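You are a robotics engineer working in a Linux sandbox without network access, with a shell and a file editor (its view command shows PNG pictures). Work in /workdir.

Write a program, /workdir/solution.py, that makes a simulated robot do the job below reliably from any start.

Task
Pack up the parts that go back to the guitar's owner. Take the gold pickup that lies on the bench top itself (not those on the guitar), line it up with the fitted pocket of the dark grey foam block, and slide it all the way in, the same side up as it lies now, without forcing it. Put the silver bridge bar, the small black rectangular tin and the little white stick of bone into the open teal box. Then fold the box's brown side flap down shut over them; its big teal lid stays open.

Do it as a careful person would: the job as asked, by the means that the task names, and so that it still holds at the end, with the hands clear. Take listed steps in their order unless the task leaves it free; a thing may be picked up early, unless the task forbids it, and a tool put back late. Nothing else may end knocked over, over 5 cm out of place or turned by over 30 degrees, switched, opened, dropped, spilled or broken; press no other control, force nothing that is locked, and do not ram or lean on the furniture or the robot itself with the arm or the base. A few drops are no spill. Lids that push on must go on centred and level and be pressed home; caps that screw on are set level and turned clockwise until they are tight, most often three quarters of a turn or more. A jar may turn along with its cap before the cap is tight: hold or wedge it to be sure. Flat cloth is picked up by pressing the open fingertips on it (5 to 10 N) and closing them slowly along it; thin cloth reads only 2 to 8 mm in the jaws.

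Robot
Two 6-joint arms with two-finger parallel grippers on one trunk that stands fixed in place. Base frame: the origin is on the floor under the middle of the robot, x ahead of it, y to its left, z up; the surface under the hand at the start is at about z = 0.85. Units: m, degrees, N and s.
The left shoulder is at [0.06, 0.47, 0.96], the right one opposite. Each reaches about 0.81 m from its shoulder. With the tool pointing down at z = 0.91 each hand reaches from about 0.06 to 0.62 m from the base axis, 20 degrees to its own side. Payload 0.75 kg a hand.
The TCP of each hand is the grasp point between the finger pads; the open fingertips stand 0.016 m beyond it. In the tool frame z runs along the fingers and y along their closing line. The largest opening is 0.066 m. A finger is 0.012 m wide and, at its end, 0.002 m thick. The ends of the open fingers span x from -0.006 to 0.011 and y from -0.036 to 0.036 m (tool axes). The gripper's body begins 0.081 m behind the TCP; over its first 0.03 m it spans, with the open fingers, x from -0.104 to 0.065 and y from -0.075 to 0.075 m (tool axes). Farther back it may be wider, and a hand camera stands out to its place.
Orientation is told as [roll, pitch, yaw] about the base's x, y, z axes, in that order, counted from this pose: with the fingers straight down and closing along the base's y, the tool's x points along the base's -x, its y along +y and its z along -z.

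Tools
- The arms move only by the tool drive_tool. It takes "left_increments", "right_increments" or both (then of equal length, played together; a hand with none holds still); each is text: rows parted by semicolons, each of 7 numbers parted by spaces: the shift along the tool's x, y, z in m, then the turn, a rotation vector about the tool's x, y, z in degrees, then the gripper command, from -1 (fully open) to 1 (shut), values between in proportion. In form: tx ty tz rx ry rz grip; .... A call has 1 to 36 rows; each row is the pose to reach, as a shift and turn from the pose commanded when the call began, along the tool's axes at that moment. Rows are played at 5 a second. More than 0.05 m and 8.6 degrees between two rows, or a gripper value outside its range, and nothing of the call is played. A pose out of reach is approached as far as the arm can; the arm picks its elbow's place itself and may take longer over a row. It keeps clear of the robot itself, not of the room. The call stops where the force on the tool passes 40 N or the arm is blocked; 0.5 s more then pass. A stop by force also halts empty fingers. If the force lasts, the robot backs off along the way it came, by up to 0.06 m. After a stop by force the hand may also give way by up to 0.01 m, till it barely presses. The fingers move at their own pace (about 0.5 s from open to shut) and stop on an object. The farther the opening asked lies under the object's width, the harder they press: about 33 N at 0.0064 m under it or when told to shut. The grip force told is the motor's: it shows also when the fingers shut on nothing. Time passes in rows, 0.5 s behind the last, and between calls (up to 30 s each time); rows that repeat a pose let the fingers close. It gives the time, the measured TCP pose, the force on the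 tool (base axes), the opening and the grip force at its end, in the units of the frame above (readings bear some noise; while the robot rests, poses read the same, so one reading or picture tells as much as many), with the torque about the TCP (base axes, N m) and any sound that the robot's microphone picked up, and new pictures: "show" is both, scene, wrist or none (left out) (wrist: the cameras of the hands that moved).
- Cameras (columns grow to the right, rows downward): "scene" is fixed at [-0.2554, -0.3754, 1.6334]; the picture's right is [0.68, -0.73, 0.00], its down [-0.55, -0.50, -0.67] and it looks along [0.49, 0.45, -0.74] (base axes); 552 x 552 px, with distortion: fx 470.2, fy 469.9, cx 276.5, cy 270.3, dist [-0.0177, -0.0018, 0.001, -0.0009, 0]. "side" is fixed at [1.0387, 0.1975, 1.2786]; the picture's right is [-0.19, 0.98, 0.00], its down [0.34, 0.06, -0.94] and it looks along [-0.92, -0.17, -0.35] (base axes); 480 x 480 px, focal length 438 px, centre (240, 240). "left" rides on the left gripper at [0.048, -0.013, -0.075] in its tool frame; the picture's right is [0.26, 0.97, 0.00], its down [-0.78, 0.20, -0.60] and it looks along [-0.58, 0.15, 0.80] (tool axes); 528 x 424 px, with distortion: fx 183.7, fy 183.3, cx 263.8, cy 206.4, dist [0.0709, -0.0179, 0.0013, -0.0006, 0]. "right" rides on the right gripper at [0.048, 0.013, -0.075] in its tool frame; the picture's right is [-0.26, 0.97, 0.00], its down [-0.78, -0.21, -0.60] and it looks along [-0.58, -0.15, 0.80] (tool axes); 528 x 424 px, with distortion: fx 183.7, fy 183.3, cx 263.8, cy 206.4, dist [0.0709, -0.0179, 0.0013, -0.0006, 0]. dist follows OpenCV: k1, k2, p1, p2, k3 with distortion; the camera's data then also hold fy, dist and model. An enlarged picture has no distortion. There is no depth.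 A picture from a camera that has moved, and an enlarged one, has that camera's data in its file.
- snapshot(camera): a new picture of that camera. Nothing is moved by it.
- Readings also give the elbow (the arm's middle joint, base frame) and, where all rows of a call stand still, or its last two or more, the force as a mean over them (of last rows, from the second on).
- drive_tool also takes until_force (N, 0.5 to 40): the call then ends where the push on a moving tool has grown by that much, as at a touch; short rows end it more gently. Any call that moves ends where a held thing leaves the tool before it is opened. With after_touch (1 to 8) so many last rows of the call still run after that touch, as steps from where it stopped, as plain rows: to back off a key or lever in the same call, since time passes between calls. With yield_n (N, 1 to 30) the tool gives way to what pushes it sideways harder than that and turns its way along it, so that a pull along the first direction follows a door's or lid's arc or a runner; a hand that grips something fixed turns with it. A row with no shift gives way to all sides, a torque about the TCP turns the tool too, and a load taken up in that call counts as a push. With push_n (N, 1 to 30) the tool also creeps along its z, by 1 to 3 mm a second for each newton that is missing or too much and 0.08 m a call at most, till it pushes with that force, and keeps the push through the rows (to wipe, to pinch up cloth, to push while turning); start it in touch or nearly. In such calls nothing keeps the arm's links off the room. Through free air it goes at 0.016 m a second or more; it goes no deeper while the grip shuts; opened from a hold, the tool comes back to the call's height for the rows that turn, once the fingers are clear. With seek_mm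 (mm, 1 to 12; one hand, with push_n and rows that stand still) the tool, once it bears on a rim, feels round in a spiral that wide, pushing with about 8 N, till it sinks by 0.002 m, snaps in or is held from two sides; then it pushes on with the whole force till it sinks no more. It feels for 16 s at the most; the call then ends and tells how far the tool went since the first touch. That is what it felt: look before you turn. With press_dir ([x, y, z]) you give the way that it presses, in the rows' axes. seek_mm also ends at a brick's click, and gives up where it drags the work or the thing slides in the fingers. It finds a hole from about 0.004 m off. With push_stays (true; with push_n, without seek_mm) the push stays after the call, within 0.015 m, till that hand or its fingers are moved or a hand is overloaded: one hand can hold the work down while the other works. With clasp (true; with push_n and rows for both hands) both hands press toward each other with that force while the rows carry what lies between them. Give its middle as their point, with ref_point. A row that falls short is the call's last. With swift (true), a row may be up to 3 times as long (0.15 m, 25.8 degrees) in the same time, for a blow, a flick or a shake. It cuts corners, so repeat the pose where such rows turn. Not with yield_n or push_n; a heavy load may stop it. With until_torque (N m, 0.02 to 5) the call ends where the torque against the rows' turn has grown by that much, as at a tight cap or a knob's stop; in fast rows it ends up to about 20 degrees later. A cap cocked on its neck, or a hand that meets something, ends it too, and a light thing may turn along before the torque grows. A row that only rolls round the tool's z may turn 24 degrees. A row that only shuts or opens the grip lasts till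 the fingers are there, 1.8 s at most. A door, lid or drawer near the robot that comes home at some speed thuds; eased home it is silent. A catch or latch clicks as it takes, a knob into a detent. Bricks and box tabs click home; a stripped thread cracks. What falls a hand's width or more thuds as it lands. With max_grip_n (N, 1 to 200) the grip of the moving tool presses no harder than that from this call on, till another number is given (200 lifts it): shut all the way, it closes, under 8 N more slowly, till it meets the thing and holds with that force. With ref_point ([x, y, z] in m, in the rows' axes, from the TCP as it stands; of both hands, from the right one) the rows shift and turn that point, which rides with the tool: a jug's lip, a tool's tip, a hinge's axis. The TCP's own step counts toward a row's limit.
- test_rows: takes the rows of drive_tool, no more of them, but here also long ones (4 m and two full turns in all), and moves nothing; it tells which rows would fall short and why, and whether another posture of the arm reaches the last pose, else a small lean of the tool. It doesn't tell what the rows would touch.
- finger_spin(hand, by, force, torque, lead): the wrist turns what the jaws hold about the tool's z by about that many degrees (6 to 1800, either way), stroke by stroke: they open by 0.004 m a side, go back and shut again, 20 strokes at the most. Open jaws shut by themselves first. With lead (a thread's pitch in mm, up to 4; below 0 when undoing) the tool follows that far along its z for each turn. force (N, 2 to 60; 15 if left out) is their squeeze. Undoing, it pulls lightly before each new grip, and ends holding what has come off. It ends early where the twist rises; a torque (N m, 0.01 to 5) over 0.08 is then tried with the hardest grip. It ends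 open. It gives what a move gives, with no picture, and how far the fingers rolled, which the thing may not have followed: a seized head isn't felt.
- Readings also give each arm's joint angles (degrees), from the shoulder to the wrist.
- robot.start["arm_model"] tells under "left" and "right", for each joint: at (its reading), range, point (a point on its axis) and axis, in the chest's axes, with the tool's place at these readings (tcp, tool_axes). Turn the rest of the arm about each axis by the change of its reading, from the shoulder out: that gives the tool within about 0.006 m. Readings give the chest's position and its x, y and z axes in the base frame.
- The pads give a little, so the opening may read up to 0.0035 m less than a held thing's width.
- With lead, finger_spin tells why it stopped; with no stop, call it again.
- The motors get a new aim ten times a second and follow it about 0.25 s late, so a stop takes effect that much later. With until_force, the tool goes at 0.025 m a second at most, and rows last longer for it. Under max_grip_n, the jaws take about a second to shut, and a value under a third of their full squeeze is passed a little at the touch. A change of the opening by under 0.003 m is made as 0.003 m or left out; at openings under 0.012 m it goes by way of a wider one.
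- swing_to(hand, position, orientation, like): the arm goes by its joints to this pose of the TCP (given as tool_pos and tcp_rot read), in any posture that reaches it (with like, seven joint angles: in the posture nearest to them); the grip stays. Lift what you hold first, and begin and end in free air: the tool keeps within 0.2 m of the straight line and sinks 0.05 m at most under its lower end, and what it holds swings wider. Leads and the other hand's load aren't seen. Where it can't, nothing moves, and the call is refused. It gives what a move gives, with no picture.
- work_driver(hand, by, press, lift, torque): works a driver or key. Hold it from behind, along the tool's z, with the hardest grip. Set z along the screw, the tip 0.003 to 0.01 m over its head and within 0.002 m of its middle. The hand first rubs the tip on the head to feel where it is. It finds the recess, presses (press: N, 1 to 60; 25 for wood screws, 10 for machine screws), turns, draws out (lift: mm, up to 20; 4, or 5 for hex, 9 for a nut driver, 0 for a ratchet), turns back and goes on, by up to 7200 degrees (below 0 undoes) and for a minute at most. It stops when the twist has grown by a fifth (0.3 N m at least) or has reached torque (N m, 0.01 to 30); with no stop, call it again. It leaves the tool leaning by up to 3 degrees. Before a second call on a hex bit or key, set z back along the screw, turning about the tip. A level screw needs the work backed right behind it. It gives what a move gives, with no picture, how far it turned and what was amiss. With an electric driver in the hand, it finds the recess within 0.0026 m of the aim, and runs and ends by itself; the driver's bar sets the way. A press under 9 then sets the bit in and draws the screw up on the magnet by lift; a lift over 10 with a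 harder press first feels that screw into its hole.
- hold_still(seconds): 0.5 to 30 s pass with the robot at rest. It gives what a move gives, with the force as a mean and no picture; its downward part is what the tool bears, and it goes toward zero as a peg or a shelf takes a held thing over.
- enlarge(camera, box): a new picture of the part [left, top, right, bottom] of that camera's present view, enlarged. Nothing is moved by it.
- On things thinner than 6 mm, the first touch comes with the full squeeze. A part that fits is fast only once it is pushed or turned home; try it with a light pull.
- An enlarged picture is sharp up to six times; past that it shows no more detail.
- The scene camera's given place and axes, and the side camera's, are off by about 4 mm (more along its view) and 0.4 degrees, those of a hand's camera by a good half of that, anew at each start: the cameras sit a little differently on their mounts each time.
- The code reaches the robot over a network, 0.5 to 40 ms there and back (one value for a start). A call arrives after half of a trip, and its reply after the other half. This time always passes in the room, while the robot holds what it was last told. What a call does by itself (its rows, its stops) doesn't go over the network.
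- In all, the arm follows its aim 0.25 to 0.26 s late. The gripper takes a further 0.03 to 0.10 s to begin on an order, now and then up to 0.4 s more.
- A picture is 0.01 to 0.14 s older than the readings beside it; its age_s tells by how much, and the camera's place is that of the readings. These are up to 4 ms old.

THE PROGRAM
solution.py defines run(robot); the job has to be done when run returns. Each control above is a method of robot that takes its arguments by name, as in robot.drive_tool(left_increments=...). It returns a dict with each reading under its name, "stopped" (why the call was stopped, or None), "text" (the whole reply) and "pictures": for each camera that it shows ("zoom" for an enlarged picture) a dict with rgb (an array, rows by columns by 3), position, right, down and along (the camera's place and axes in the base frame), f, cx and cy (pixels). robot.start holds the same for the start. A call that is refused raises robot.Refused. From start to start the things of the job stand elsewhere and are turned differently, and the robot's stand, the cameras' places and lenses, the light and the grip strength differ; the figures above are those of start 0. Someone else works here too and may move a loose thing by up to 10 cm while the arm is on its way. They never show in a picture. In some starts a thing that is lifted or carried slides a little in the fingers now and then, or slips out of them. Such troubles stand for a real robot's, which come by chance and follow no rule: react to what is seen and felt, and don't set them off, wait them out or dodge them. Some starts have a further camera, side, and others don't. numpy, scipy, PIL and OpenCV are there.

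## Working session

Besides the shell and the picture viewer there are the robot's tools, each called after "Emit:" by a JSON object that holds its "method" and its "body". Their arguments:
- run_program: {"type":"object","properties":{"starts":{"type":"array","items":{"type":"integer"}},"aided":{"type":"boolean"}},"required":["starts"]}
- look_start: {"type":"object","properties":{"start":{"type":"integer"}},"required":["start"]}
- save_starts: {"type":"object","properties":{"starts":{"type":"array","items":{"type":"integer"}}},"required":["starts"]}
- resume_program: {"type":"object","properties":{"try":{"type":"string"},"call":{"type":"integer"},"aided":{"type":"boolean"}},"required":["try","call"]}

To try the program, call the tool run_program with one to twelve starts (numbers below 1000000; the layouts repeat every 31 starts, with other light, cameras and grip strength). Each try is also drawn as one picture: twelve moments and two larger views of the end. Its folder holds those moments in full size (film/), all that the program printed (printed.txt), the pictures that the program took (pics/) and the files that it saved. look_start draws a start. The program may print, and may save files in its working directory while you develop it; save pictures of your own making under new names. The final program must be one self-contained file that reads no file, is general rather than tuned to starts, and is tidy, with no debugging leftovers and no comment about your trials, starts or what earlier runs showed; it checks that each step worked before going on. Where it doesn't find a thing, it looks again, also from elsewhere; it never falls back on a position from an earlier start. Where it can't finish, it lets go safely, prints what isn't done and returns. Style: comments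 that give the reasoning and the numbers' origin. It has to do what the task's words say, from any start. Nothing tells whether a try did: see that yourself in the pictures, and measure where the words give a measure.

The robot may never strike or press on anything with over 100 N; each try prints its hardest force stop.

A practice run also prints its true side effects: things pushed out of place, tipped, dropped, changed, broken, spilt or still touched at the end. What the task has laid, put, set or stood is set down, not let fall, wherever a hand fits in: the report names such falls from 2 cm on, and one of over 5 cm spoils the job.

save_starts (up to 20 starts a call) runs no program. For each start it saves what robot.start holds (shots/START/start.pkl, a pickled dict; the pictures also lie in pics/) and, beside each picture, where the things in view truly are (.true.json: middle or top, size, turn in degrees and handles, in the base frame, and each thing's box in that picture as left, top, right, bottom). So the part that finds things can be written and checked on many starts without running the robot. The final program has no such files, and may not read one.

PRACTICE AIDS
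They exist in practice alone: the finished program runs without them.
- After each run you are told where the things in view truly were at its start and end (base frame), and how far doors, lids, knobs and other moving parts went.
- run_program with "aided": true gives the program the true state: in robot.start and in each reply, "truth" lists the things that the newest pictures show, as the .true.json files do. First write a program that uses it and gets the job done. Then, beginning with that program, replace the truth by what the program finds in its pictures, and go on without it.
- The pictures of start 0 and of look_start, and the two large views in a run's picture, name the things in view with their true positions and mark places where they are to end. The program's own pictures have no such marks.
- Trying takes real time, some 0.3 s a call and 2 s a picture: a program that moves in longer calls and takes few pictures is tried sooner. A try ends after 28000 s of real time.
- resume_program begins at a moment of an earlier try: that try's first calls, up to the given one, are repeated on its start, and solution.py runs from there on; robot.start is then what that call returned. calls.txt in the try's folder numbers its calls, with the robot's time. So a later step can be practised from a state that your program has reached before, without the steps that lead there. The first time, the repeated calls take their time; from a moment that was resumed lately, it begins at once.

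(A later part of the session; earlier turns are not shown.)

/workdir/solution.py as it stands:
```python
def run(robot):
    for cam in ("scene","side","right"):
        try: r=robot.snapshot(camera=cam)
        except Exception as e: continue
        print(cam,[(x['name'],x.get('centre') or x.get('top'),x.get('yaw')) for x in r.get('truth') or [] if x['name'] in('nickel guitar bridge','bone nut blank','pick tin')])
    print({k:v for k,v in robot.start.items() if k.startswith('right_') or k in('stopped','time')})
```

```bash
cd /workdir && cat src/b_arm.py
```

```text
# ----------------------------------------------------------------------------
# The arm
# ----------------------------------------------------------------------------

class Arm:
    """One arm in joint angles: waist, shoulder, elbow, forearm roll, wrist, spin.

    The motors read some degrees beside the true angles. That offset is found
    with the hand camera (calibrate); every pose outside this class is a true one.
    """

    # The told ranges less a margin; elbow and wrist stay clear of straight,
    # where the robot could flip into another posture.
    LOW = np.array([-150, -65, 14, -80, 14, -163]) * DEG
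    HIGH = np.array([150, 76, 150, 80, 117, 163]) * DEG
    # Friction holds a joint about this far behind its command, whichever way it goes.
    BAND = np.array([0.12, 0.95, 0.4, 0.1, 0.15, 0.1]) * DEG
    # Usual size of the six joint offsets and of the shoulder's and elbow's sag.
    OFFSET_SPREAD = np.array([0.8, 1.1, 1.4, 2.5, 2.5, 3, 0.7, 0.8]) * DEG

    def __init__(self, robot, side):
        self.robot, self.side = robot, side
        model = robot.start["arm_model"][side]
        shoulder, elbow, wrist = np.array(model["point"])[[1, 3, 5]]
        self.shoulder = shoulder + robot.start["chest position"]
        self.links = [np.linalg.norm(d) for d in
                      (elbow - shoulder, wrist - elbow, model["tcp"] - wrist)]
        self.offset = np.zeros(8)
        self.opening = WIDE_OPEN
        self.note(robot.start)
        self.command = self.motors.copy()
        # A motor rests droop + band * slack short of its command; slack is the way it went last.
        self.slack = np.zeros(6)
        self.lags = np.c_[np.zeros(6), self.BAND]  # droop and band, for each joint
        self.lag_covariance = np.array([np.diag([0.5 * DEG, band / 4]) ** 2 for band in self.BAND])
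        self.studies = {}  # for each thing looked at to calibrate: where it was thought to be, and the looks

    def frames(self, q):
        """Poses of the forearm (at the elbow) and of the tool."""
        q = np.moveaxis(q, -1, 0)
        forearm = (shift(*self.shoulder) @ turn("z", q[0]) @ turn("y", q[1])
                   @ shift(z=self.links[0]) @ turn("y", q[2]))
        return forearm, (forearm @ shift(z=self.links[1]) @ turn("z", q[3])
                         @ turn("y", q[4]) @ turn("z", q[5]) @ shift(z=self.links[2]))

    def pose_at(self, q):
        return self.frames(q)[1]

    def joints_for(self, pose):
        """Closed-form inverse kinematics; too far a pose gives a straight elbow."""
        a, b, c = self.links
        x, y, z = np.moveaxis(pose[..., :3, 3] - c * pose[..., :3, 2] - self.shoulder, -1, 0)
        waist = np.arctan2(y, x)
        elbow = np.arccos(np.clip((x * x + y * y + z * z - a * a - b * b) / (2 * a * b), -1, 1))
        lean = np.arctan2(np.hypot(x, y), z) - np.arctan2(b * np.sin(elbow), a + b * np.cos(elbow))
        m = turn("y", -lean - elbow) @ turn("z", -waist) @ pose
        return np.stack([waist, lean, elbow, np.arctan2(m[..., 1, 2], m[..., 0, 2]),
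                         np.arccos(np.clip(m[..., 2, 2], -1, 1)),
                         np.arctan2(m[..., 2, 1], -m[..., 2, 0])], -1)

    def error(self, q, offset=None):
        """True angles less motor angles. Sag grows with the link's lever."""
        offset = self.offset if offset is None else offset
        fore = np.sin(q[..., 1] + q[..., 2])
        error = np.zeros_like(q) + offset[:6]
        error[..., 1] += offset[6] * (np.sin(q[..., 1]) + fore - 1.3)
        error[..., 2] += offset[7] * (fore - 0.9)
        return error

    def spare(self, q):
        """How far the joint nearest to a limit is from it; below 0 is out of reach."""
        motors = q - self.error(q)
        return np.minimum(motors - self.LOW, self.HIGH - motors).min(-1)

    @property
    def q(self):
        return self.motors + self.error(self.motors)

    @property
    def pose(self):
        return self.pose_at(self.q)

    def note(self, reply):
        self.read = shift(*reply[self.side + "_tool_pos"])
        self.read[:3, :3] = Rotation.from_euler(
            "xyz", reply[self.side + "_tcp_rot"], degrees=True).as_matrix() @ DOWN[:3, :3]
        self.motors = self.joints_for(self.read)
        self.width = reply[self.side + "_width"]

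    def play(self, commands):
        """One drive_tool call through the given motor angles."""
        back = inverse(self.pose_at(self.command))
        steps = as_step(back @ self.pose_at(np.array(commands)))
        grip = np.clip(1 - 2 * self.opening / WIDE_OPEN, -1, 1)
        rows = "; ".join(" ".join(f"{v:.5f}" for v in (*s[:3], *s[3:] / DEG, grip)) for s in steps)
        try:
            reply = self.robot.drive_tool(**{self.side + "_increments": rows})
        except self.robot.Refused as refusal:
            raise Trouble(f"a move of the {self.side} arm was refused ({refusal})")
        self.note(reply)
        self.command = commands[-1]
        if reply["stopped"]:
            self.command, self.slack = self.motors, np.zeros(6)
            kind = Overload if "passed its limit" in reply["stopped"] else Trouble
            raise kind(f"the {self.side} arm was stopped ({reply['stopped']})")

    def set_opening(self, opening):
        self.opening = opening
        self.play([self.command] * 2)

    def subdivide(self, path, stride):
        """Even steps along a path of joint angles: stride metres or 7 degrees at most."""
        fine = np.vstack([path[0], *(np.linspace(a, b, 20)[1:] for a, b in zip(path, path[1:]))])
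        poses = self.pose_at(fine)
        moved, turned = np.linalg.norm(as_step(inverse(poses[:-1]) @ poses[1:]).reshape(-1, 2, 3), axis=2).T
        length = np.r_[0, np.cumsum(np.maximum(moved / stride, turned / (7 * DEG)) + 1e-9)]
        marks = np.linspace(0, length[-1], int(length[-1]) + 2)
        return np.stack([np.interp(marks, length, joint) for joint in fine.T], 1)

    def follow(self, path, stride=0.025, free=True):
        """Go through the true joint angles of path, stride metres a row.

        What is left over after a free move is made up for from then on. A move into
        contact teaches nothing: the soft arm just presses, with 1 to 4 N for each
        millimetre that it is held back.
        """
        aims = self.subdivide(np.vstack([self.q, path]), stride)
        ease = np.array([[0.6], [0.9], [1]])  # so that the joints do not coast past the end
        aims = np.vstack([aims[1:-1], aims[-2] + ease * (aims[-1] - aims[-2])])
        aims -= self.error(aims - self.error(aims))
        while len(aims):
            before, part = self.motors, np.array_split(aims, -(-len(aims) // 22))[0]  # under 180 degrees a call
            try:
                self.track(part, free)
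                aims = aims[len(part):]
            except Overload:
                # With the elbow nearly straight, the joints' friction alone can read as 40 N.
                # Unlike an obstacle it lets the arm make headway, so only then does it go on.
                passed = np.linalg.norm([before, *part] - self.motors, axis=1).argmin()
                aims = aims[min(passed, len(aims) - 1):]
                headway = np.linalg.norm(aims[0] - before) - np.linalg.norm(aims[0] - self.motors)
                if self.motors[2] > 40 * DEG or headway < 0.3 * DEG:
                    raise

    def track(self, aims, free):
        """Bring the motors through these angles, commanding beyond each by as much as they lag."""
        before, commands = self.motors, []
        for last, aim in zip([before, *aims], aims):
            self.slack = np.clip(self.slack + (aim - last) / (0.03 * DEG), -1, 1)
            commands.append(aim + self.lags[:, 0] + self.lags[:, 1] * self.slack)
        self.play([(self.command + commands[0]) / 2, *commands])  # a half step, as the lags may have jumped
        if free:
            self.learn(aims[-1] - self.motors, np.abs(self.motors - before)[:3].max())

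    def learn(self, left_over, travelled):
        """One Kalman step for each joint. The band is steady; the droop drifts with the posture."""
        way = np.c_[np.ones(6), self.slack]
        self.lag_covariance[:, 0, 0] += (0.1 * DEG + 0.007 * travelled) ** 2
        gain = (self.lag_covariance @ way[..., None])[..., 0]
        gain /= ((gain * way).sum(1, keepdims=True) + (0.1 * DEG) ** 2)
        self.lags += gain * np.clip(left_over, -1.5 * DEG, 1.5 * DEG)[:, None]
        self.lag_covariance -= gain[..., None] * (way[:, None] @ self.lag_covariance)

    def miss(self, q):
        """From the fingertips to where they would be at q."""
        return (self.pose_at(q) @ TIP - self.pose @ TIP)[:3, 3]

    def settle(self, q, within=MM):
        for _ in range(4):
            if np.linalg.norm(self.miss(q)) < within:
                break
            self.follow([q], 0.005)

    def touch_down(self, q):
        """Go on to q, where something may be met; returns how far above q the tool stays.

        Friction can hold the tool some millimetres short just as a touch does, so a
        miss of that size is pushed once more, by 4 mm at the most.
        """
        self.follow([q], 0.005, free=False)
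        above = -self.miss(q)[2]
        if 1.2 * MM < above < 12 * MM:
            self.follow([q + (q - self.q) * min(1, 4 * MM / above)], 0.005, free=False)
        return -self.miss(q)[2]

    def calibrate(self):
        """Find the offsets with which all looks at a thing show it lying level in one place.

        A look holds the motor angles, the thing's pose in the tool frame and its
        covariance. No look can tell the waist's offset, so each thing is tied loosely to
        where it was thought to be. Returns the offsets, and of the thing that was
        studied last its pose and its looks' worst miss in standard deviations.
        """
        anchors, groups = zip(*self.studies.values())
        motors, seen, covariance = (np.array(part) for part in zip(*(look for looks in groups for look in looks)))
        group = np.repeat(range(len(groups)), [len(looks) for looks in groups])
        whiten = inverse(np.linalg.cholesky(covariance))

        def poses(offset):
            return self.pose_at(motors + self.error(motors, offset)) @ seen

        def misses(v):
            places = v[8:].reshape(-1, 3)
            steps = whiten @ as_step(inverse(poses(v[:8])) @ flat(*places.T)[group])[..., None]
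            strays = np.arctan((places[:, :2] - anchors) / (8 * MM)) / np.sqrt(len(groups))
            return np.r_[strays.ravel(), v[:8] / self.OFFSET_SPREAD, steps.ravel()]

        rough = poses(self.offset)[np.searchsorted(group, range(len(groups)))]
        fit = least_squares(misses, np.r_[self.offset, np.c_[rough[:, :2, 3], yaw_of(rough)].ravel()], x_scale=0.01)
        return fit.x[:8], flat(*fit.x[-3:]), np.abs(fit.fun[-6 * len(groups[-1]):]).max()
```

```bash
cd /workdir && ls && wc -l src/*.py && cat dev/mk.sh && cat src/f_plan.py
```

```text
dev
pics
runs
shots
solution.py
src
start0
tmp
   82 src/a_head.py
  212 src/b_arm.py
  261 src/c_view.py
  154 src/d_things.py
  236 src/e_hand.py
  182 src/f_plan.py
  211 src/g_eyes.py
  409 src/h_job.py
 1747 total
#!/bin/sh
cd /workdir; cat src/*.py "$@" > solution.py; python3 -c "import ast;ast.parse(open('solution.py').read())"


# ----------------------------------------------------------------------------
# Choosing how to take, seat, set down and fold. Each plan weighs many tool
# paths and gives back the one that leans least and has room and reach.
# ----------------------------------------------------------------------------

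FINGER_ROOM = 12 * MM  # the fingers open this much wider than the thing
RELEASE = 7 * MM  # and this much to let go of it
LIFT = 38 * MM  # a first lift, which keeps a part below the overhang of lid and flap
# Where each part is to lie in the box (x, y, yaw; x toward the wall farthest from the arm).
# Apart, they leave room for the fingers.
SLOTS = {"bridge": (0.05, 0, np.pi / 2), "tin": (-0.008, -0.032, 0), "bone": (-0.008, 0.016, 0)}
HOVER = np.array([75, 50, 25, 12, 0]) * MM  # heights of an approach, along the tool


def plan_grasp(hand, thing, onward=None):
    """Returns the tool pose in the thing's frame and the width between the fingers.

    onward(hold) adds the cost of what is to be done with the thing, held that way.
    """
    length, width, top = thing.size
    if thing.small:
        along, spin, pitch, roll, spine = grid(np.arange(-3, 4) * length / 8, (0, 180, 90, 270),
                                               np.arange(-48, 49, 12), np.arange(-30, 31, 10), [False])
        height, highest = 1.5 * MM, 0.75 * top
    else:
        # The fingers cannot enter the pocket, so they leave the pickup's lowest 9 mm free.
        # Where the foam shields its flanks, the spine on its back can still be pinched.
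        along, spin, pitch, roll, spine = grid([0], (0, 180), np.arange(-30, 31, 10), [0], (False, True))
        height, highest = np.where(spine, 21, 9) * MM, 23.5 * MM
    endwise = spin % 180 == 90
    widths = np.select([endwise, spine], [length, SPINE_WIDTH * MM], width)
    pitch, roll = pitch * DEG, roll * DEG
    height = height + 6 * MM * np.abs(np.sin(pitch)) + (widths / 2 + 2 * MM) * np.abs(np.sin(roll))
    grasps = (shift(along, 0, height) @ turn("z", spin * DEG) @ turn("y", pitch) @ turn("x", roll)
              @ DOWN @ inverse(TIP))
    costs = np.abs(pitch) + 3 * np.abs(roll) + 2.5 * np.abs(along) / length + 0.7 * endwise + 3 * spine
    costs[(widths + FINGER_ROOM > WIDE_OPEN) | (endwise & (along != 0)) | (height > highest)] = np.inf

    def extra_cost(index, q):
        soft = [hand.things[1]] if spine[index] else []  # beside the spine a fingertip may dent the foam
        cost = crowding(hand.clearance(q, widths[index] + FINGER_ROOM, ignore=[thing, *soft]))
        return cost + onward(inverse(grasps[index])) if onward and cost < np.inf else cost

    best, _ = hand.choose(thing.pose @ grasps[:, None] @ shift(z=-HOVER), costs, extra_cost,
                          f"take the {thing.name}")
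    return grasps[best], widths[best]


def plan_pressing(hand, thing):
    """The tool pose that sets the shut fingertips on the thing's top."""
    leans = np.arange(-60, 61, 12) * DEG
    along, lean_x, lean_y, spin = grid((0, -0.3, 0.3), leans, leans, np.arange(0, 360, 30) * DEG)
    presses = (thing.pose @ shift(along * thing.size[0], 0, thing.size[2])
               @ turn("x", lean_x) @ turn("y", lean_y) @ turn("z", spin) @ DOWN @ inverse(TIP))
    best, _ = hand.choose(presses[:, None] @ shift(z=-HOVER[1:]), np.hypot(lean_x, lean_y) + np.abs(along),
                          lambda _, q: crowding(hand.clearance(q, 0, ignore=[thing])), f"touch the {thing.name}")
    return presses[best]


def plan_dragging(hand, thing, press):
    """Tool poses from press on that slide a hemmed-in thing toward open bench."""
    way, far = grid(np.arange(0, 360, 20) * DEG, (0.025, 0.05))
    steps = far[:, None] * np.linspace(0, 1, 4)
    slides = shift(np.cos(way)[:, None] * steps, np.sin(way)[:, None] * steps)
    outlines = carry(slides @ thing.pose, thing.upright.points[::8])
    gaps = np.array([[hand.gap(points, 0, [thing], wary=False) for points in slide] for slide in outlines])
    # What counts is the room above where it ends, up to the height of the hand's body.
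    columns = (slides[:, -1] @ thing.pose)[:, None, :3, 3] + np.outer((0.01, 0.05, 0.09, 0.13), (0, 0, 1))
    costs = -20 * np.array([min(hand.gap(column, 0, [thing], wary=False), 0.1) for column in columns])
    near, far = thing.zone[0] + (0.03, 0)
    x = outlines[:, -1, :, 0]
    costs[(gaps[:, 1:].min(1) <= 0) | (x.min(1) < near) | (x.max(1) > far)] = np.inf
    best, _ = hand.choose(slides @ press, costs, lambda _, q: crowding(hand.clearance(q, 0, ignore=[thing])),
                          f"drag the {thing.name} out")
    return slides[best] @ press


def seating_poses(corner):
    """The pickup's way into the pocket, in the foam's frame; corner is a pair of signs.

    It has only 0.8 mm of play a side, less than the arm can aim. So it is tipped
    until one corner hangs 9 mm under its neighbours, that corner is dipped in short
    of the pocket's corner, and the pickup is levelled while it leans on those two
    walls, which square it up. The light block slides away from any push, so the
    push has to go on all the while, faster than the arm strays (up to 3 mm).
    """
    # Inward from the pocket's corner and above the rim (mm), share of the tilt.
    inward, above, tilt = np.array([(4.3, 22, 1), (4.3, 6, 1), (4.3, -6, 1), (-1.5, -6, 0.87), (-4.5, -6.5, 0.5),
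                                    (-6, -7, 0), (-5.7, -7.5, 0)]).T
    sx, sy = corner
    return (shift(sx * (POCKET[0] / 2 - inward) * MM, sy * (POCKET[1] / 2 - inward) * MM, (FOAM_TOP + above) * MM)
            @ turn("y", sx * tilt * 7.5 * DEG) @ turn("x", -sy * tilt * 14 * DEG)
            @ shift(-sx * PICKUP_BODY[0] / 2 * MM, -sy * PICKUP_BODY[1] / 2 * MM))


def plan_seating(hand, foam, hold):
    """Returns the pickup's poses in the foam's frame, and what they cost."""
    ways = np.array([seating_poses(corner) @ turn("z", spin)
                     for corner in zip(*grid((1, -1), (1, -1))) for spin in (0, np.pi)])
    paths = foam.pose @ ways @ inverse(hold)

    def extra_cost(_, q):
        return crowding(hand.clearance(q, PICKUP_BODY[1] * MM + FINGER_ROOM, ignore=[foam]))

    best, q = hand.choose(paths, 0.3 * np.arccos(-paths[:, 0, 2, 2]), extra_cost, "seat the pickup")
    return ways[best], extra_cost(best, q)


def plan_placing(hand, box):
    """Tool poses in the box's frame that lower the load to the floor, as near its slot as may be.

    The fingers widen upward, so near a wall the hand has to lean away from it.
    """
    far = np.round(yaw_of(inverse(box.pose) @ hand.heading(box.pose[:3, 3])) / (90 * DEG)) * 90 * DEG
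    slot = turn("z", far) @ flat(*SLOTS[hand.load.name])
    places, leans = np.arange(-44, 45, 8) * MM, np.arange(-24, 25, 8) * DEG
    x, y, yaw, lean_x, lean_y = grid(places, places, np.arange(0, 360, 30) * DEG, leans, leans)
    parts = shift(x, y) @ turn("x", lean_x) @ turn("y", lean_y) @ turn("z", yaw)
    corners = carry(parts, np.transpose(grid((-0.5, 0.5), (-0.5, 0.5), [0])) * hand.load.size)
    tools = parts @ inverse(hand.hold)
    tips = carry(tools, finger_balls(hand.width + RELEASE)[:8, :3])
    drop = -np.minimum(corners[..., 2].min(1), tips[..., 2].min(1) - MM)  # of its middle, once let go
    askew = hand.load.size[0] / 2 * np.abs(np.sin(yaw - yaw_of(slot)))  # how far its ends stray
    costs = 20 * (np.hypot(x - slot[0, 3], y - slot[1, 3]) + askew) + 25 * drop + 0.3 * np.hypot(lean_x, lean_y)
    # The load stays 5 mm from the walls, and the fingers cross the rim well inside it.
    fits = ((np.abs(corners[..., :2]).max((1, 2)) < 57 * MM) & (drop < 12 * MM)
            & (np.abs((tools @ shift(z=-0.04))[:, :2, 3]).max(1) < 36 * MM))
    paths = shift(z=np.array([72, 50, 32, 16, BOX_FLOOR]) * MM + drop[fits, None]) @ tools[fits, None]
    packed = [thing for thing in hand.things if thing.small]

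    def extra_cost(_, q):  # at worst a fingertip may brush a part that lies in the box already
        if hand.clearance(q, hand.width + RELEASE, ignore=packed) <= 0:
            return np.inf
        return min(crowding(hand.clearance(q, hand.width + RELEASE)), 2)

    best, _ = hand.choose(box.pose @ paths, costs[fits], extra_cost, f"set the {hand.load.name} down")
    return paths[best]


def fingertip_arc(start):
    """The shut fingertips' way from behind the flap to its closed place: x, z from the hinge.

    Up to upright the flap's edge rides on the side of the fingers, which rise a
    little faster than it does, so that they lift it and do not shove the light
    box. From there the tips press on its back, 48 mm from the hinge, and they aim
    8 mm past shut, which presses the flap home with about 8 N.
    """
    angle = np.linspace(start, 0, 13)
    raised = np.clip((angle - 90 * DEG) / (36 * DEG), 0, 1)
    radius = np.interp(angle, [80 * DEG, 90 * DEG], [48, 61.7])
    drop = np.interp(angle, [80 * DEG, 90 * DEG], [0, 12]) + 6 * raised
    arc = np.c_[radius * np.cos(angle) - 9 * np.sin(angle), radius * np.sin(angle) - drop]
    behind = arc[0] + (-10 * np.sin(start), 8 * max(np.cos(start), 0))
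    return np.vstack([behind + (0, 35), behind + (0, 12), behind, arc, arc[-1] - (0, 8)])


def plan_folding(hands, box, start):
    """Which hand is to fold the flap down from the angle start, and its tool poses in the box's frame."""
    y, spin, out, side = grid((-20, -35, 0), np.arange(0, 360, 30) * DEG, np.arange(0, 41, 10) * DEG,
                              np.arange(-20, 21, 10) * DEG)
    x, z = (fingertip_arc(start) + FLAP_HINGE[[0, 2], 3]).T
    solids, seen_by, plans = box.solids, box.seen_by, []
    for hand, change in zip(hands, (0, 0.3)):  # changing hands has to be worth it
        heading = turn("z", -yaw_of(box.pose)) @ hand.heading(box.pose[:3, 3])
        turns = heading @ turn("y", -out) @ turn("x", side) @ heading.T @ turn("z", spin) @ DOWN
        paths = shift(x * MM, y[:, None] * MM, z * MM) @ turns[:, None] @ inverse(TIP)
        # The fingers' backs slope, and so does a hand that leans over the flap: both would bear down on it.
        costs = (np.hypot(out, side) + 0.4 * np.abs(np.sin(spin)) + 3 * np.maximum(-turns[:, 0, 2], 0)
                 + 0.004 * np.abs(y + 20))
        box.solids, box.seen_by = solids[:-1], hand  # the flap itself is to be touched
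        try:
            best, q = hand.choose(box.pose @ paths, costs, lambda _, q: crowding(hand.clearance(q, 0)), "fold")
            plans.append((change + costs[best] + crowding(hand.clearance(q, 0)), hand, paths[best]))
        except Trouble:
            continue
        finally:
            box.solids, box.seen_by = solids, seen_by
    if not plans:
        raise Trouble("neither hand has room to fold the flap")
    return min(plans, key=lambda plan: plan[0])[1:]
```

```bash
cd /workdir && cat src/h_job.py
```

```text
# ----------------------------------------------------------------------------
# The job
# ----------------------------------------------------------------------------

# Views for calibration: share of the usual distance, and outward lean, sideways lean and spin in degrees.
STUDY_VIEWS = [(1.35, 0, 0, 0), (0.9, -10, 22, 60), (0.9, -10, -22, -70), (0.8, 25, 0, -20),
               (1.1, 10, 15, -40), (1.1, 10, -15, 40), (1.25, 0, 0, 90)]
TRIES = 10
SHUT = 6 * DEG  # the angle of a flap that lies flat is measured to about 2 degrees


class Job:
    def __init__(self, robot):
        self.cameras = [Camera(robot, name) for name in ("scene", "side") if name in robot.start["pictures"]]
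        self.things = make_things(bench_edge(self.cameras[0].plain))
        self.box, self.foam, self.pickup, *self.parts = self.things
        self.left, self.right = (Hand(robot, side, self.things) for side in ("left", "right"))
        self.hand = self.left  # only one hand is over the work at a time

    # ---- Getting ready

    def rest_posture(self, hand):
        """Drawn in before its own shoulder, above the box's lid and out of the other's way."""
        return hand.joints_for(shift(0.25, 1.05 * hand.shoulder[1], TABLE + 0.25) @ DOWN)

    def park(self):
        hand = self.hand
        if hand.load:
            self.put_back()
        hand.travel(self.rest_posture(hand))
        hand.set_opening(WIDE_OPEN)

    def use(self, hand):
        if hand is not self.hand:
            self.park()
            self.hand = hand
        if not hand.calibrated:
            self.study(self.foam if hand is self.left else self.box, 4)
        return hand

    def wake(self):
        """Rise clear of the lid, whose place is not known yet, and find the cameras' true seats."""
        for self.hand in (self.right, self.left):
            hand = self.hand
            hand.follow([next(hand.exits(hand.q, TABLE + 0.27))[1], self.rest_posture(hand)])
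            sightings = [hand.sight_fingers()]
            for spin in (60, -60):  # a dark thing behind the fingers can blot out their edges
                if best_of(sightings).support < 0.9:
                    hand.follow([self.rest_posture(hand) + (0, 0, 0, 0, 0, spin * DEG)])
                    sightings.append(hand.sight_fingers())
            hand.mount = inverse(best_of(sightings).pose) @ hand.mount

    def survey(self):
        """A first idea of where the things lie; each is looked at closely before it is touched."""
        for thing in self.things:
            for camera in self.cameras:
                if thing.pose is None:
                    thing.pose = self.overlook(thing, thing.zone, camera)
        if self.box.pose is None:  # nothing low may be approached before the tall lid is found
            self.locate(self.box)

    def study(self, thing, count):
        """Look at a thing from several sides. That the looks must agree calibrates the arm there."""
        hand, looks = self.hand, []
        if thing.pose is None:
            self.locate(thing)
        anchor = thing.pose[:2, 3]
        for share, *angles in STUDY_VIEWS:
            hand.travel(hand.vantage(thing.marks(), share * thing.distance, *angles, ignore=[thing]))
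            look = as_look(hand, thing, spot(hand, thing, 0.08) or self.locate(thing))
            for looks in (looks + [look], [look]):  # it may have been moved, or a look was wrong
                hand.studies[thing] = anchor, looks
                offset, pose, worst = hand.calibrate()
                if worst < 6:
                    break
            hand.offset, thing.pose = offset, pose
            if len(looks) == count:
                hand.calibrated, thing.seen_by = True, hand
                return
        del hand.studies[thing]
        raise Trouble(f"the {hand.side} hand's looks at the {thing.name} do not agree")

    def prepare(self, hand, thing, count):
        """The arm's errors change across the bench, so it is calibrated wherever it is to work."""
        self.use(hand)
        if thing not in hand.studies:
            self.study(thing, count)

    # ---- Looking

    def overlook(self, thing, zone, camera):
        """Search the zone with a fixed camera."""
        def look(points):
            view = camera.zoom(points)
            self.left.hide_arm(view)
            self.right.hide_arm(view)
            return view

        return sweep(thing, self.things, zone, look)

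    def scan(self, thing, point, distance):
        """Search the bench around the point with the hand's camera."""
        try:
            posture = self.hand.vantage(np.array([[*point[:2], TABLE + 0.01]]), distance, ignore=[thing])
        except Trouble:
            return None
        self.hand.travel(posture)
        return sweep(thing, self.things, around(point, 0.55 * distance), self.hand.look, self.hand)

    def guesses(self, thing):
        """Places where the thing may be: where it was, then wherever a camera finds its like."""
        last = thing.pose
        yield last
        if last is not None:  # it is moved by 10 cm at the most, and seldom bounces farther
            yield self.scan(thing, last[:3, 3], 0.25)
        zone = thing.zone + [(0, 0.04), (-0.08, 0.08)]
        for camera in self.cameras:
            yield self.overlook(thing, zone, camera)
        points = np.transpose(grid(zone[0].mean() + np.array([-0.08, 0.08]),
                                   np.linspace(*zone[1] + (0.08, -0.08), 4), [TABLE]))
        if thing is not self.box and self.box.pose is not None:  # in it, and under its lid and flap
            sides = np.array([(0, 0, 0), (1, 0, 0), (-1, 0, 0), (0, 1, 0), (0, -1, 0)])
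            points = np.vstack([points, carry(self.box.pose, 0.09 * sides)])
        middle = zone.mean(1) if last is None else last[:2, 3]
        for point in sorted(points, key=lambda point: np.linalg.norm(point[:2] - middle)):
            yield self.scan(thing, point, 0.2 if thing.small else 0.26)

    def inspect(self, thing, radius):
        """Go and look closely at the thing's supposed place. Returns the sighting or None."""
        for _, *angles in STUDY_VIEWS[:3]:
            try:
                posture = self.hand.vantage(thing.marks(), thing.distance, *angles, ignore=[thing])
            except Trouble:
                return None
            self.hand.travel(posture)
            fit = spot(self.hand, thing, radius)
            if fit or not (thing.small and self.hand.dazzled):  # glare swallows a light part, but not from all sides
                break
        return fit

    def locate(self, thing):
        """A fresh, close sighting of the thing."""
        hand, last, needed = self.hand, thing.pose, ENOUGH
        if thing.small and thing.misses >= 2:  # that may have been a look-alike: search once for a sure sighting
            needed, thing.misses = SURE, 0
        fit = last is not None and hand.faces(thing) and spot(hand, thing)
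        if fit and fit.support >= needed:
            return fit
        for guess in self.guesses(thing):
            if guess is not None:
                thing.pose, thing.seen_by = guess, None
                fit = self.inspect(thing, 0.05)
                if fit and fit.support >= needed:
                    return fit
                thing.pose = last
        thing.pose = None if thing.small and needed == ENOUGH else last
        raise Trouble(f"the {thing.name} is not to be seen")

    def check_stayed(self, thing, planned):
        """A look on the way: someone may have moved the thing since the plan was made."""
        hand, posture = self.hand, self.hand.q
        seen = spot(hand, thing)
        # From close above, the fingers may hide the box's rim, and its floor's edges may pass for it.
        trusted = seen and (seen.support > 0.7 or apart(thing, thing.pose, planned) < 6 * MM)
        stepped_back = thing is self.box and not trusted
        if stepped_back:
            thing.pose = planned
            seen = self.inspect(thing, 0.1)
        if not seen:
            if hand.load:  # nothing is carried about on a search
                self.put_back()
            self.locate(thing)
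            raise Trouble(f"the {thing.name} had to be looked for")
        if apart(thing, thing.pose, planned) > 12 * MM:
            raise Trouble(f"the {thing.name} is not where it was")
        if stepped_back:
            hand.travel(posture)

    def in_box(self, part):
        return part.pose is not None and over(self.box, part.pose[None, :3, 3])[0]

    # ---- Taking and letting go

    def press(self, tool):
        """Bring the shut fingertips to the tool pose and on down till they press lightly. Returns the depth."""
        hand = self.hand
        hand.set_opening(0)
        hand.travel(hand.joints_for(tool @ shift(z=-HOVER[1])))
        hand.go_straight(tool @ shift(z=-HOVER[2:4]))
        hand.settle(hand.joints_for(tool @ shift(z=-HOVER[3])))
        for depth in np.arange(4, 25, 2) * MM:
            if hand.touch_down(hand.joints_for(shift(z=-depth) @ tool)) > 2.5 * MM:  # about 10 N
                break
        return depth

    def drag(self, thing):
        """Press on the thing and slide it out to where the fingers fit round it."""
        hand = self.hand
        path = plan_dragging(hand, thing, plan_pressing(hand, thing))
        depth = self.press(path[0])
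        thing.pose, thing.handled = path[-1] @ inverse(path[0]) @ thing.pose, True
        hand.go_straight(shift(z=-depth) @ path, 0.004, free=False)

    def take(self, thing, onward=None):
        hand, planned = self.hand, thing.pose
        thing.misses += 1
        try:
            grasp, width = plan_grasp(hand, thing, onward)
        except Trouble:
            self.drag(thing)
            raise
        hand.set_opening(width + FINGER_ROOM)
        hand.travel(hand.joints_for(planned @ grasp @ shift(z=-HOVER[0])))
        leaning = planned[2, 2] < np.cos(10 * DEG)  # then what it leans on hides part of it from here
        for height in HOVER[2:4]:
            there = leaning or spot(hand, thing) or (thing.small and hand.dazzled)  # in glare the last look stands
            if not there or apart(thing, thing.pose, planned) > 12 * MM:
                raise Trouble(f"the {thing.name} is not where it was")
            hand.go_straight([thing.pose @ grasp @ shift(z=-height)])
        hand.settle(hand.joints_for(thing.pose @ grasp @ shift(z=-HOVER[3])))
        if hand.touch_down(hand.joints_for(thing.pose @ grasp)) > 5 * MM:
            raise Trouble(f"the fingers landed on something at the {thing.name}")
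        hand.set_opening(0)
        thing.handled = True
        if not max(width - 5 * MM, MM) < hand.width < width + 4 * MM:  # the pads give by up to 3.5 mm
            raise Trouble(f"the fingers missed the {thing.name}")
        hand.load, hand.hold, hand.origin = thing, inverse(grasp), thing.pose @ grasp
        thing.pose, thing.fallen, thing.misses = None, False, 0
        hand.go_straight(hand.origin @ shift(z=-np.array([0.015, LIFT])))

    def let_go(self, floor):
        """Open the fingers a little; the load stays below them, on a floor of that height."""
        hand = self.hand
        hand.set_opening(min(max(hand.width + RELEASE + 2 * MM, 13 * MM), WIDE_OPEN))
        hand.load.pose, hand.load.seen_by = level(hand.pose @ hand.hold, floor), None
        hand.load = None

    def put_back(self):
        """Set the load down where it was taken."""
        hand = self.hand
        above = hand.origin @ shift(z=-LIFT)
        floor = (hand.origin @ hand.hold)[2, 3]
        hand.travel(hand.joints_for(above))
        hand.touch_down(hand.joints_for(hand.origin))
        self.let_go(floor)
        hand.go_straight([above])

    # ---- The steps

    def seat_pickup(self):
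        hand, foam, pickup = self.use(self.left), self.foam, self.pickup

        def onward(hold):
            try:
                return plan_seating(hand, foam, hold)[1]
            except Trouble:
                return np.inf

        if not hand.load:
            # Only a look from straight above tells how a pickup lies in the pocket's mouth.
            if pickup.handled and is_seated(hand, pickup, (self.inspect(foam, 0.05) or self.locate(foam)).pose):
                return
            self.locate(pickup)
            if is_entered(pickup.pose, foam.pose):
                self.press(plan_pressing(hand, pickup))
                raise Trouble("the pickup had stuck on its way down the pocket")
            self.take(pickup, onward)
        try:
            sight_load(hand)
            way, _ = plan_seating(hand, foam, hand.hold)
        except Trouble:  # it has slid too far in the fingers: take it afresh
            self.put_back()
            raise
        planned = foam.pose
        hand.travel(hand.joints_for(planned @ way[0] @ inverse(hand.hold)))
        for step in way[1:3]:  # the camera sees pocket and pickup together, so its own errors cancel
            self.check_stayed(foam, planned)
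            sight_load(hand)
            tool = foam.pose @ step @ inverse(hand.hold)
            hand.go_straight([tool], 0.005)
            hand.settle(hand.joints_for(tool))
        tools = foam.pose @ way @ inverse(hand.hold)
        try:
            hand.go_straight(tools[3:-1], 0.002, free=False)
            hand.touch_down(hand.joints_for(tools[-1]))
        finally:  # drawn out again, the pickup could lift the block with it
            self.let_go(TABLE + POCKET_FLOOR * MM)
        foam.pose = foam.pose @ shift(*way[-1, :2, 3])
        hand.draw_back(0.05)
        if not is_seated(hand, pickup, self.locate(foam).pose):
            raise Trouble("the pickup has not slid all the way in")

    def pack(self, part):
        hand, box = self.use(self.right), self.box
        if hand.load not in (None, part):
            self.put_back()
        if not hand.load:
            self.locate(part)
            if self.in_box(part) and not part.fallen:
                return
            part.fallen = False  # what fell into the box gets one try at being laid down properly
            self.take(part)
        path, planned = plan_placing(hand, box), box.pose
        hand.travel(hand.joints_for(planned @ path[0]))
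        self.check_stayed(box, planned)
        hand.go_straight(box.pose @ path[:-1])
        if hand.touch_down(hand.joints_for(box.pose @ path[-1])) > 12 * MM:
            raise Trouble(f"the {part.name} has not reached the box's floor")
        self.let_go(TABLE + BOX_FLOOR * MM)
        hand.go_straight(box.pose @ path[-2::-1])
        hand.set_opening(hand.opening + 0.015)
        self.locate(part)
        if not self.in_box(part):
            raise Trouble(f"the {part.name} is not in the box")
        if part.name == "tin":  # the pads pinch its overhanging lid, which lifts if the tin slides in them
            tool = plan_pressing(hand, part)
            self.press(tool)
            hand.go_straight(tool @ shift(z=-HOVER[2:0:-1]))
            hand.set_opening(part.size[1] + FINGER_ROOM)

    def look_at_flap(self):
        """Its angle, seen from a slant across the hinge, where the height of its edge shows."""
        hand, box = self.hand, self.box
        hand.set_opening(WIDE_OPEN)
        for slant in (20, -20, 0):
            across = (hand.heading(box.pose[:3, 3]).T @ box.pose)[:2, 0]
            hand.travel(hand.vantage(box.marks(), 0.14, *slant * across * np.sign(across[0]), ignore=[box]))
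            angle = flap_angle(hand, box)
            if angle is not None:
                return angle
        self.locate(box)
        raise Trouble("the flap cannot be made out")

    def fold_flap(self):
        box, angle = self.box, self.look_at_flap()
        if angle < SHUT:
            return
        hand, path = plan_folding((self.hand, self.left if self.hand is self.right else self.right), box, angle)
        if hand is not self.hand:
            self.use(hand)
            self.look_at_flap()
        planned = box.pose
        hand.set_opening(0)
        hand.travel(hand.joints_for(planned @ path[0]))
        self.check_stayed(box, planned)
        hand.go_straight(box.pose @ path[:3])
        hand.go_straight(box.pose @ path[3:], 0.006, free=False)
        hand.play([hand.command] * 4)  # a moment for the fold to set
        box.shape, box.solids = box_shape(0), box_solids(0)
        hand.draw_back(0.04)
        if self.look_at_flap() > SHUT:
            raise Trouble("the flap is not shut")

    # ---- Trying again

    def recover(self):
        """After trouble: note a lost load, and draw back from whatever is near."""
        hand = self.hand
        if hand.load:
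            hand.set_opening(0)
            if hand.width < 2 * MM:
                hand.load.fallen = True
                self.let_go(TABLE)
        elif hand.opening == 0 and hand.width > MM:  # shut on something that it should not hold
            hand.set_opening(min(hand.width + FINGER_ROOM, WIDE_OPEN))
        depth = TABLE + 0.085 - hand.pose[2, 3]
        if depth > 0:
            hand.draw_back(depth)
        if not hand.load and hand.clearance(hand.q[None], WIDE_OPEN) > 0:
            hand.set_opening(WIDE_OPEN)  # out of the camera's way

    def persist(self, step, *arguments, tries=TRIES):
        """Repeat a step till it works. Each step starts from what it finds."""
        for attempt in range(tries + 1):
            try:
                if attempt:
                    self.recover()
                if attempt < tries:
                    step(*arguments)
                    return True
            except Trouble as trouble:
                print(f"Trouble: {trouble}.")
        return False

    def run(self):
        """Returns what is not done."""
        self.persist(self.wake)
        self.persist(self.survey, tries=2)
        self.persist(self.prepare, self.left, self.box, 2, tries=2)
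        self.persist(self.prepare, self.left, self.pickup, 3, tries=2)
        undone = [] if self.persist(self.seat_pickup) else ["the pickup is not seated in the foam"]
        for part in self.parts:  # all three are seen closely first, so that taking one does not knock another
            self.persist(self.prepare, self.right, part, 3, tries=2)
        # The second round looks at each part once more before the flap hides it.
        packed = {part: self.persist(self.pack, part, tries=tries) for tries in (TRIES, 2) for part in self.parts}
        undone += [f"the {part.name} is not seen in the box" for part in self.parts if not packed[part]]
        left_out = self.hand.load or any(part.pose is not None and not self.in_box(part) for part in self.parts)
        if left_out or not self.persist(self.fold_flap):
            undone.append("the flap is not shut")
        if not self.persist(self.park, tries=3):
            undone.append("the hand is not clear")
        return undone


def run(robot):
    undone = Job(robot).run()
    print("Not done: " + "; ".join(undone) + "." if undone else "Done.")
```

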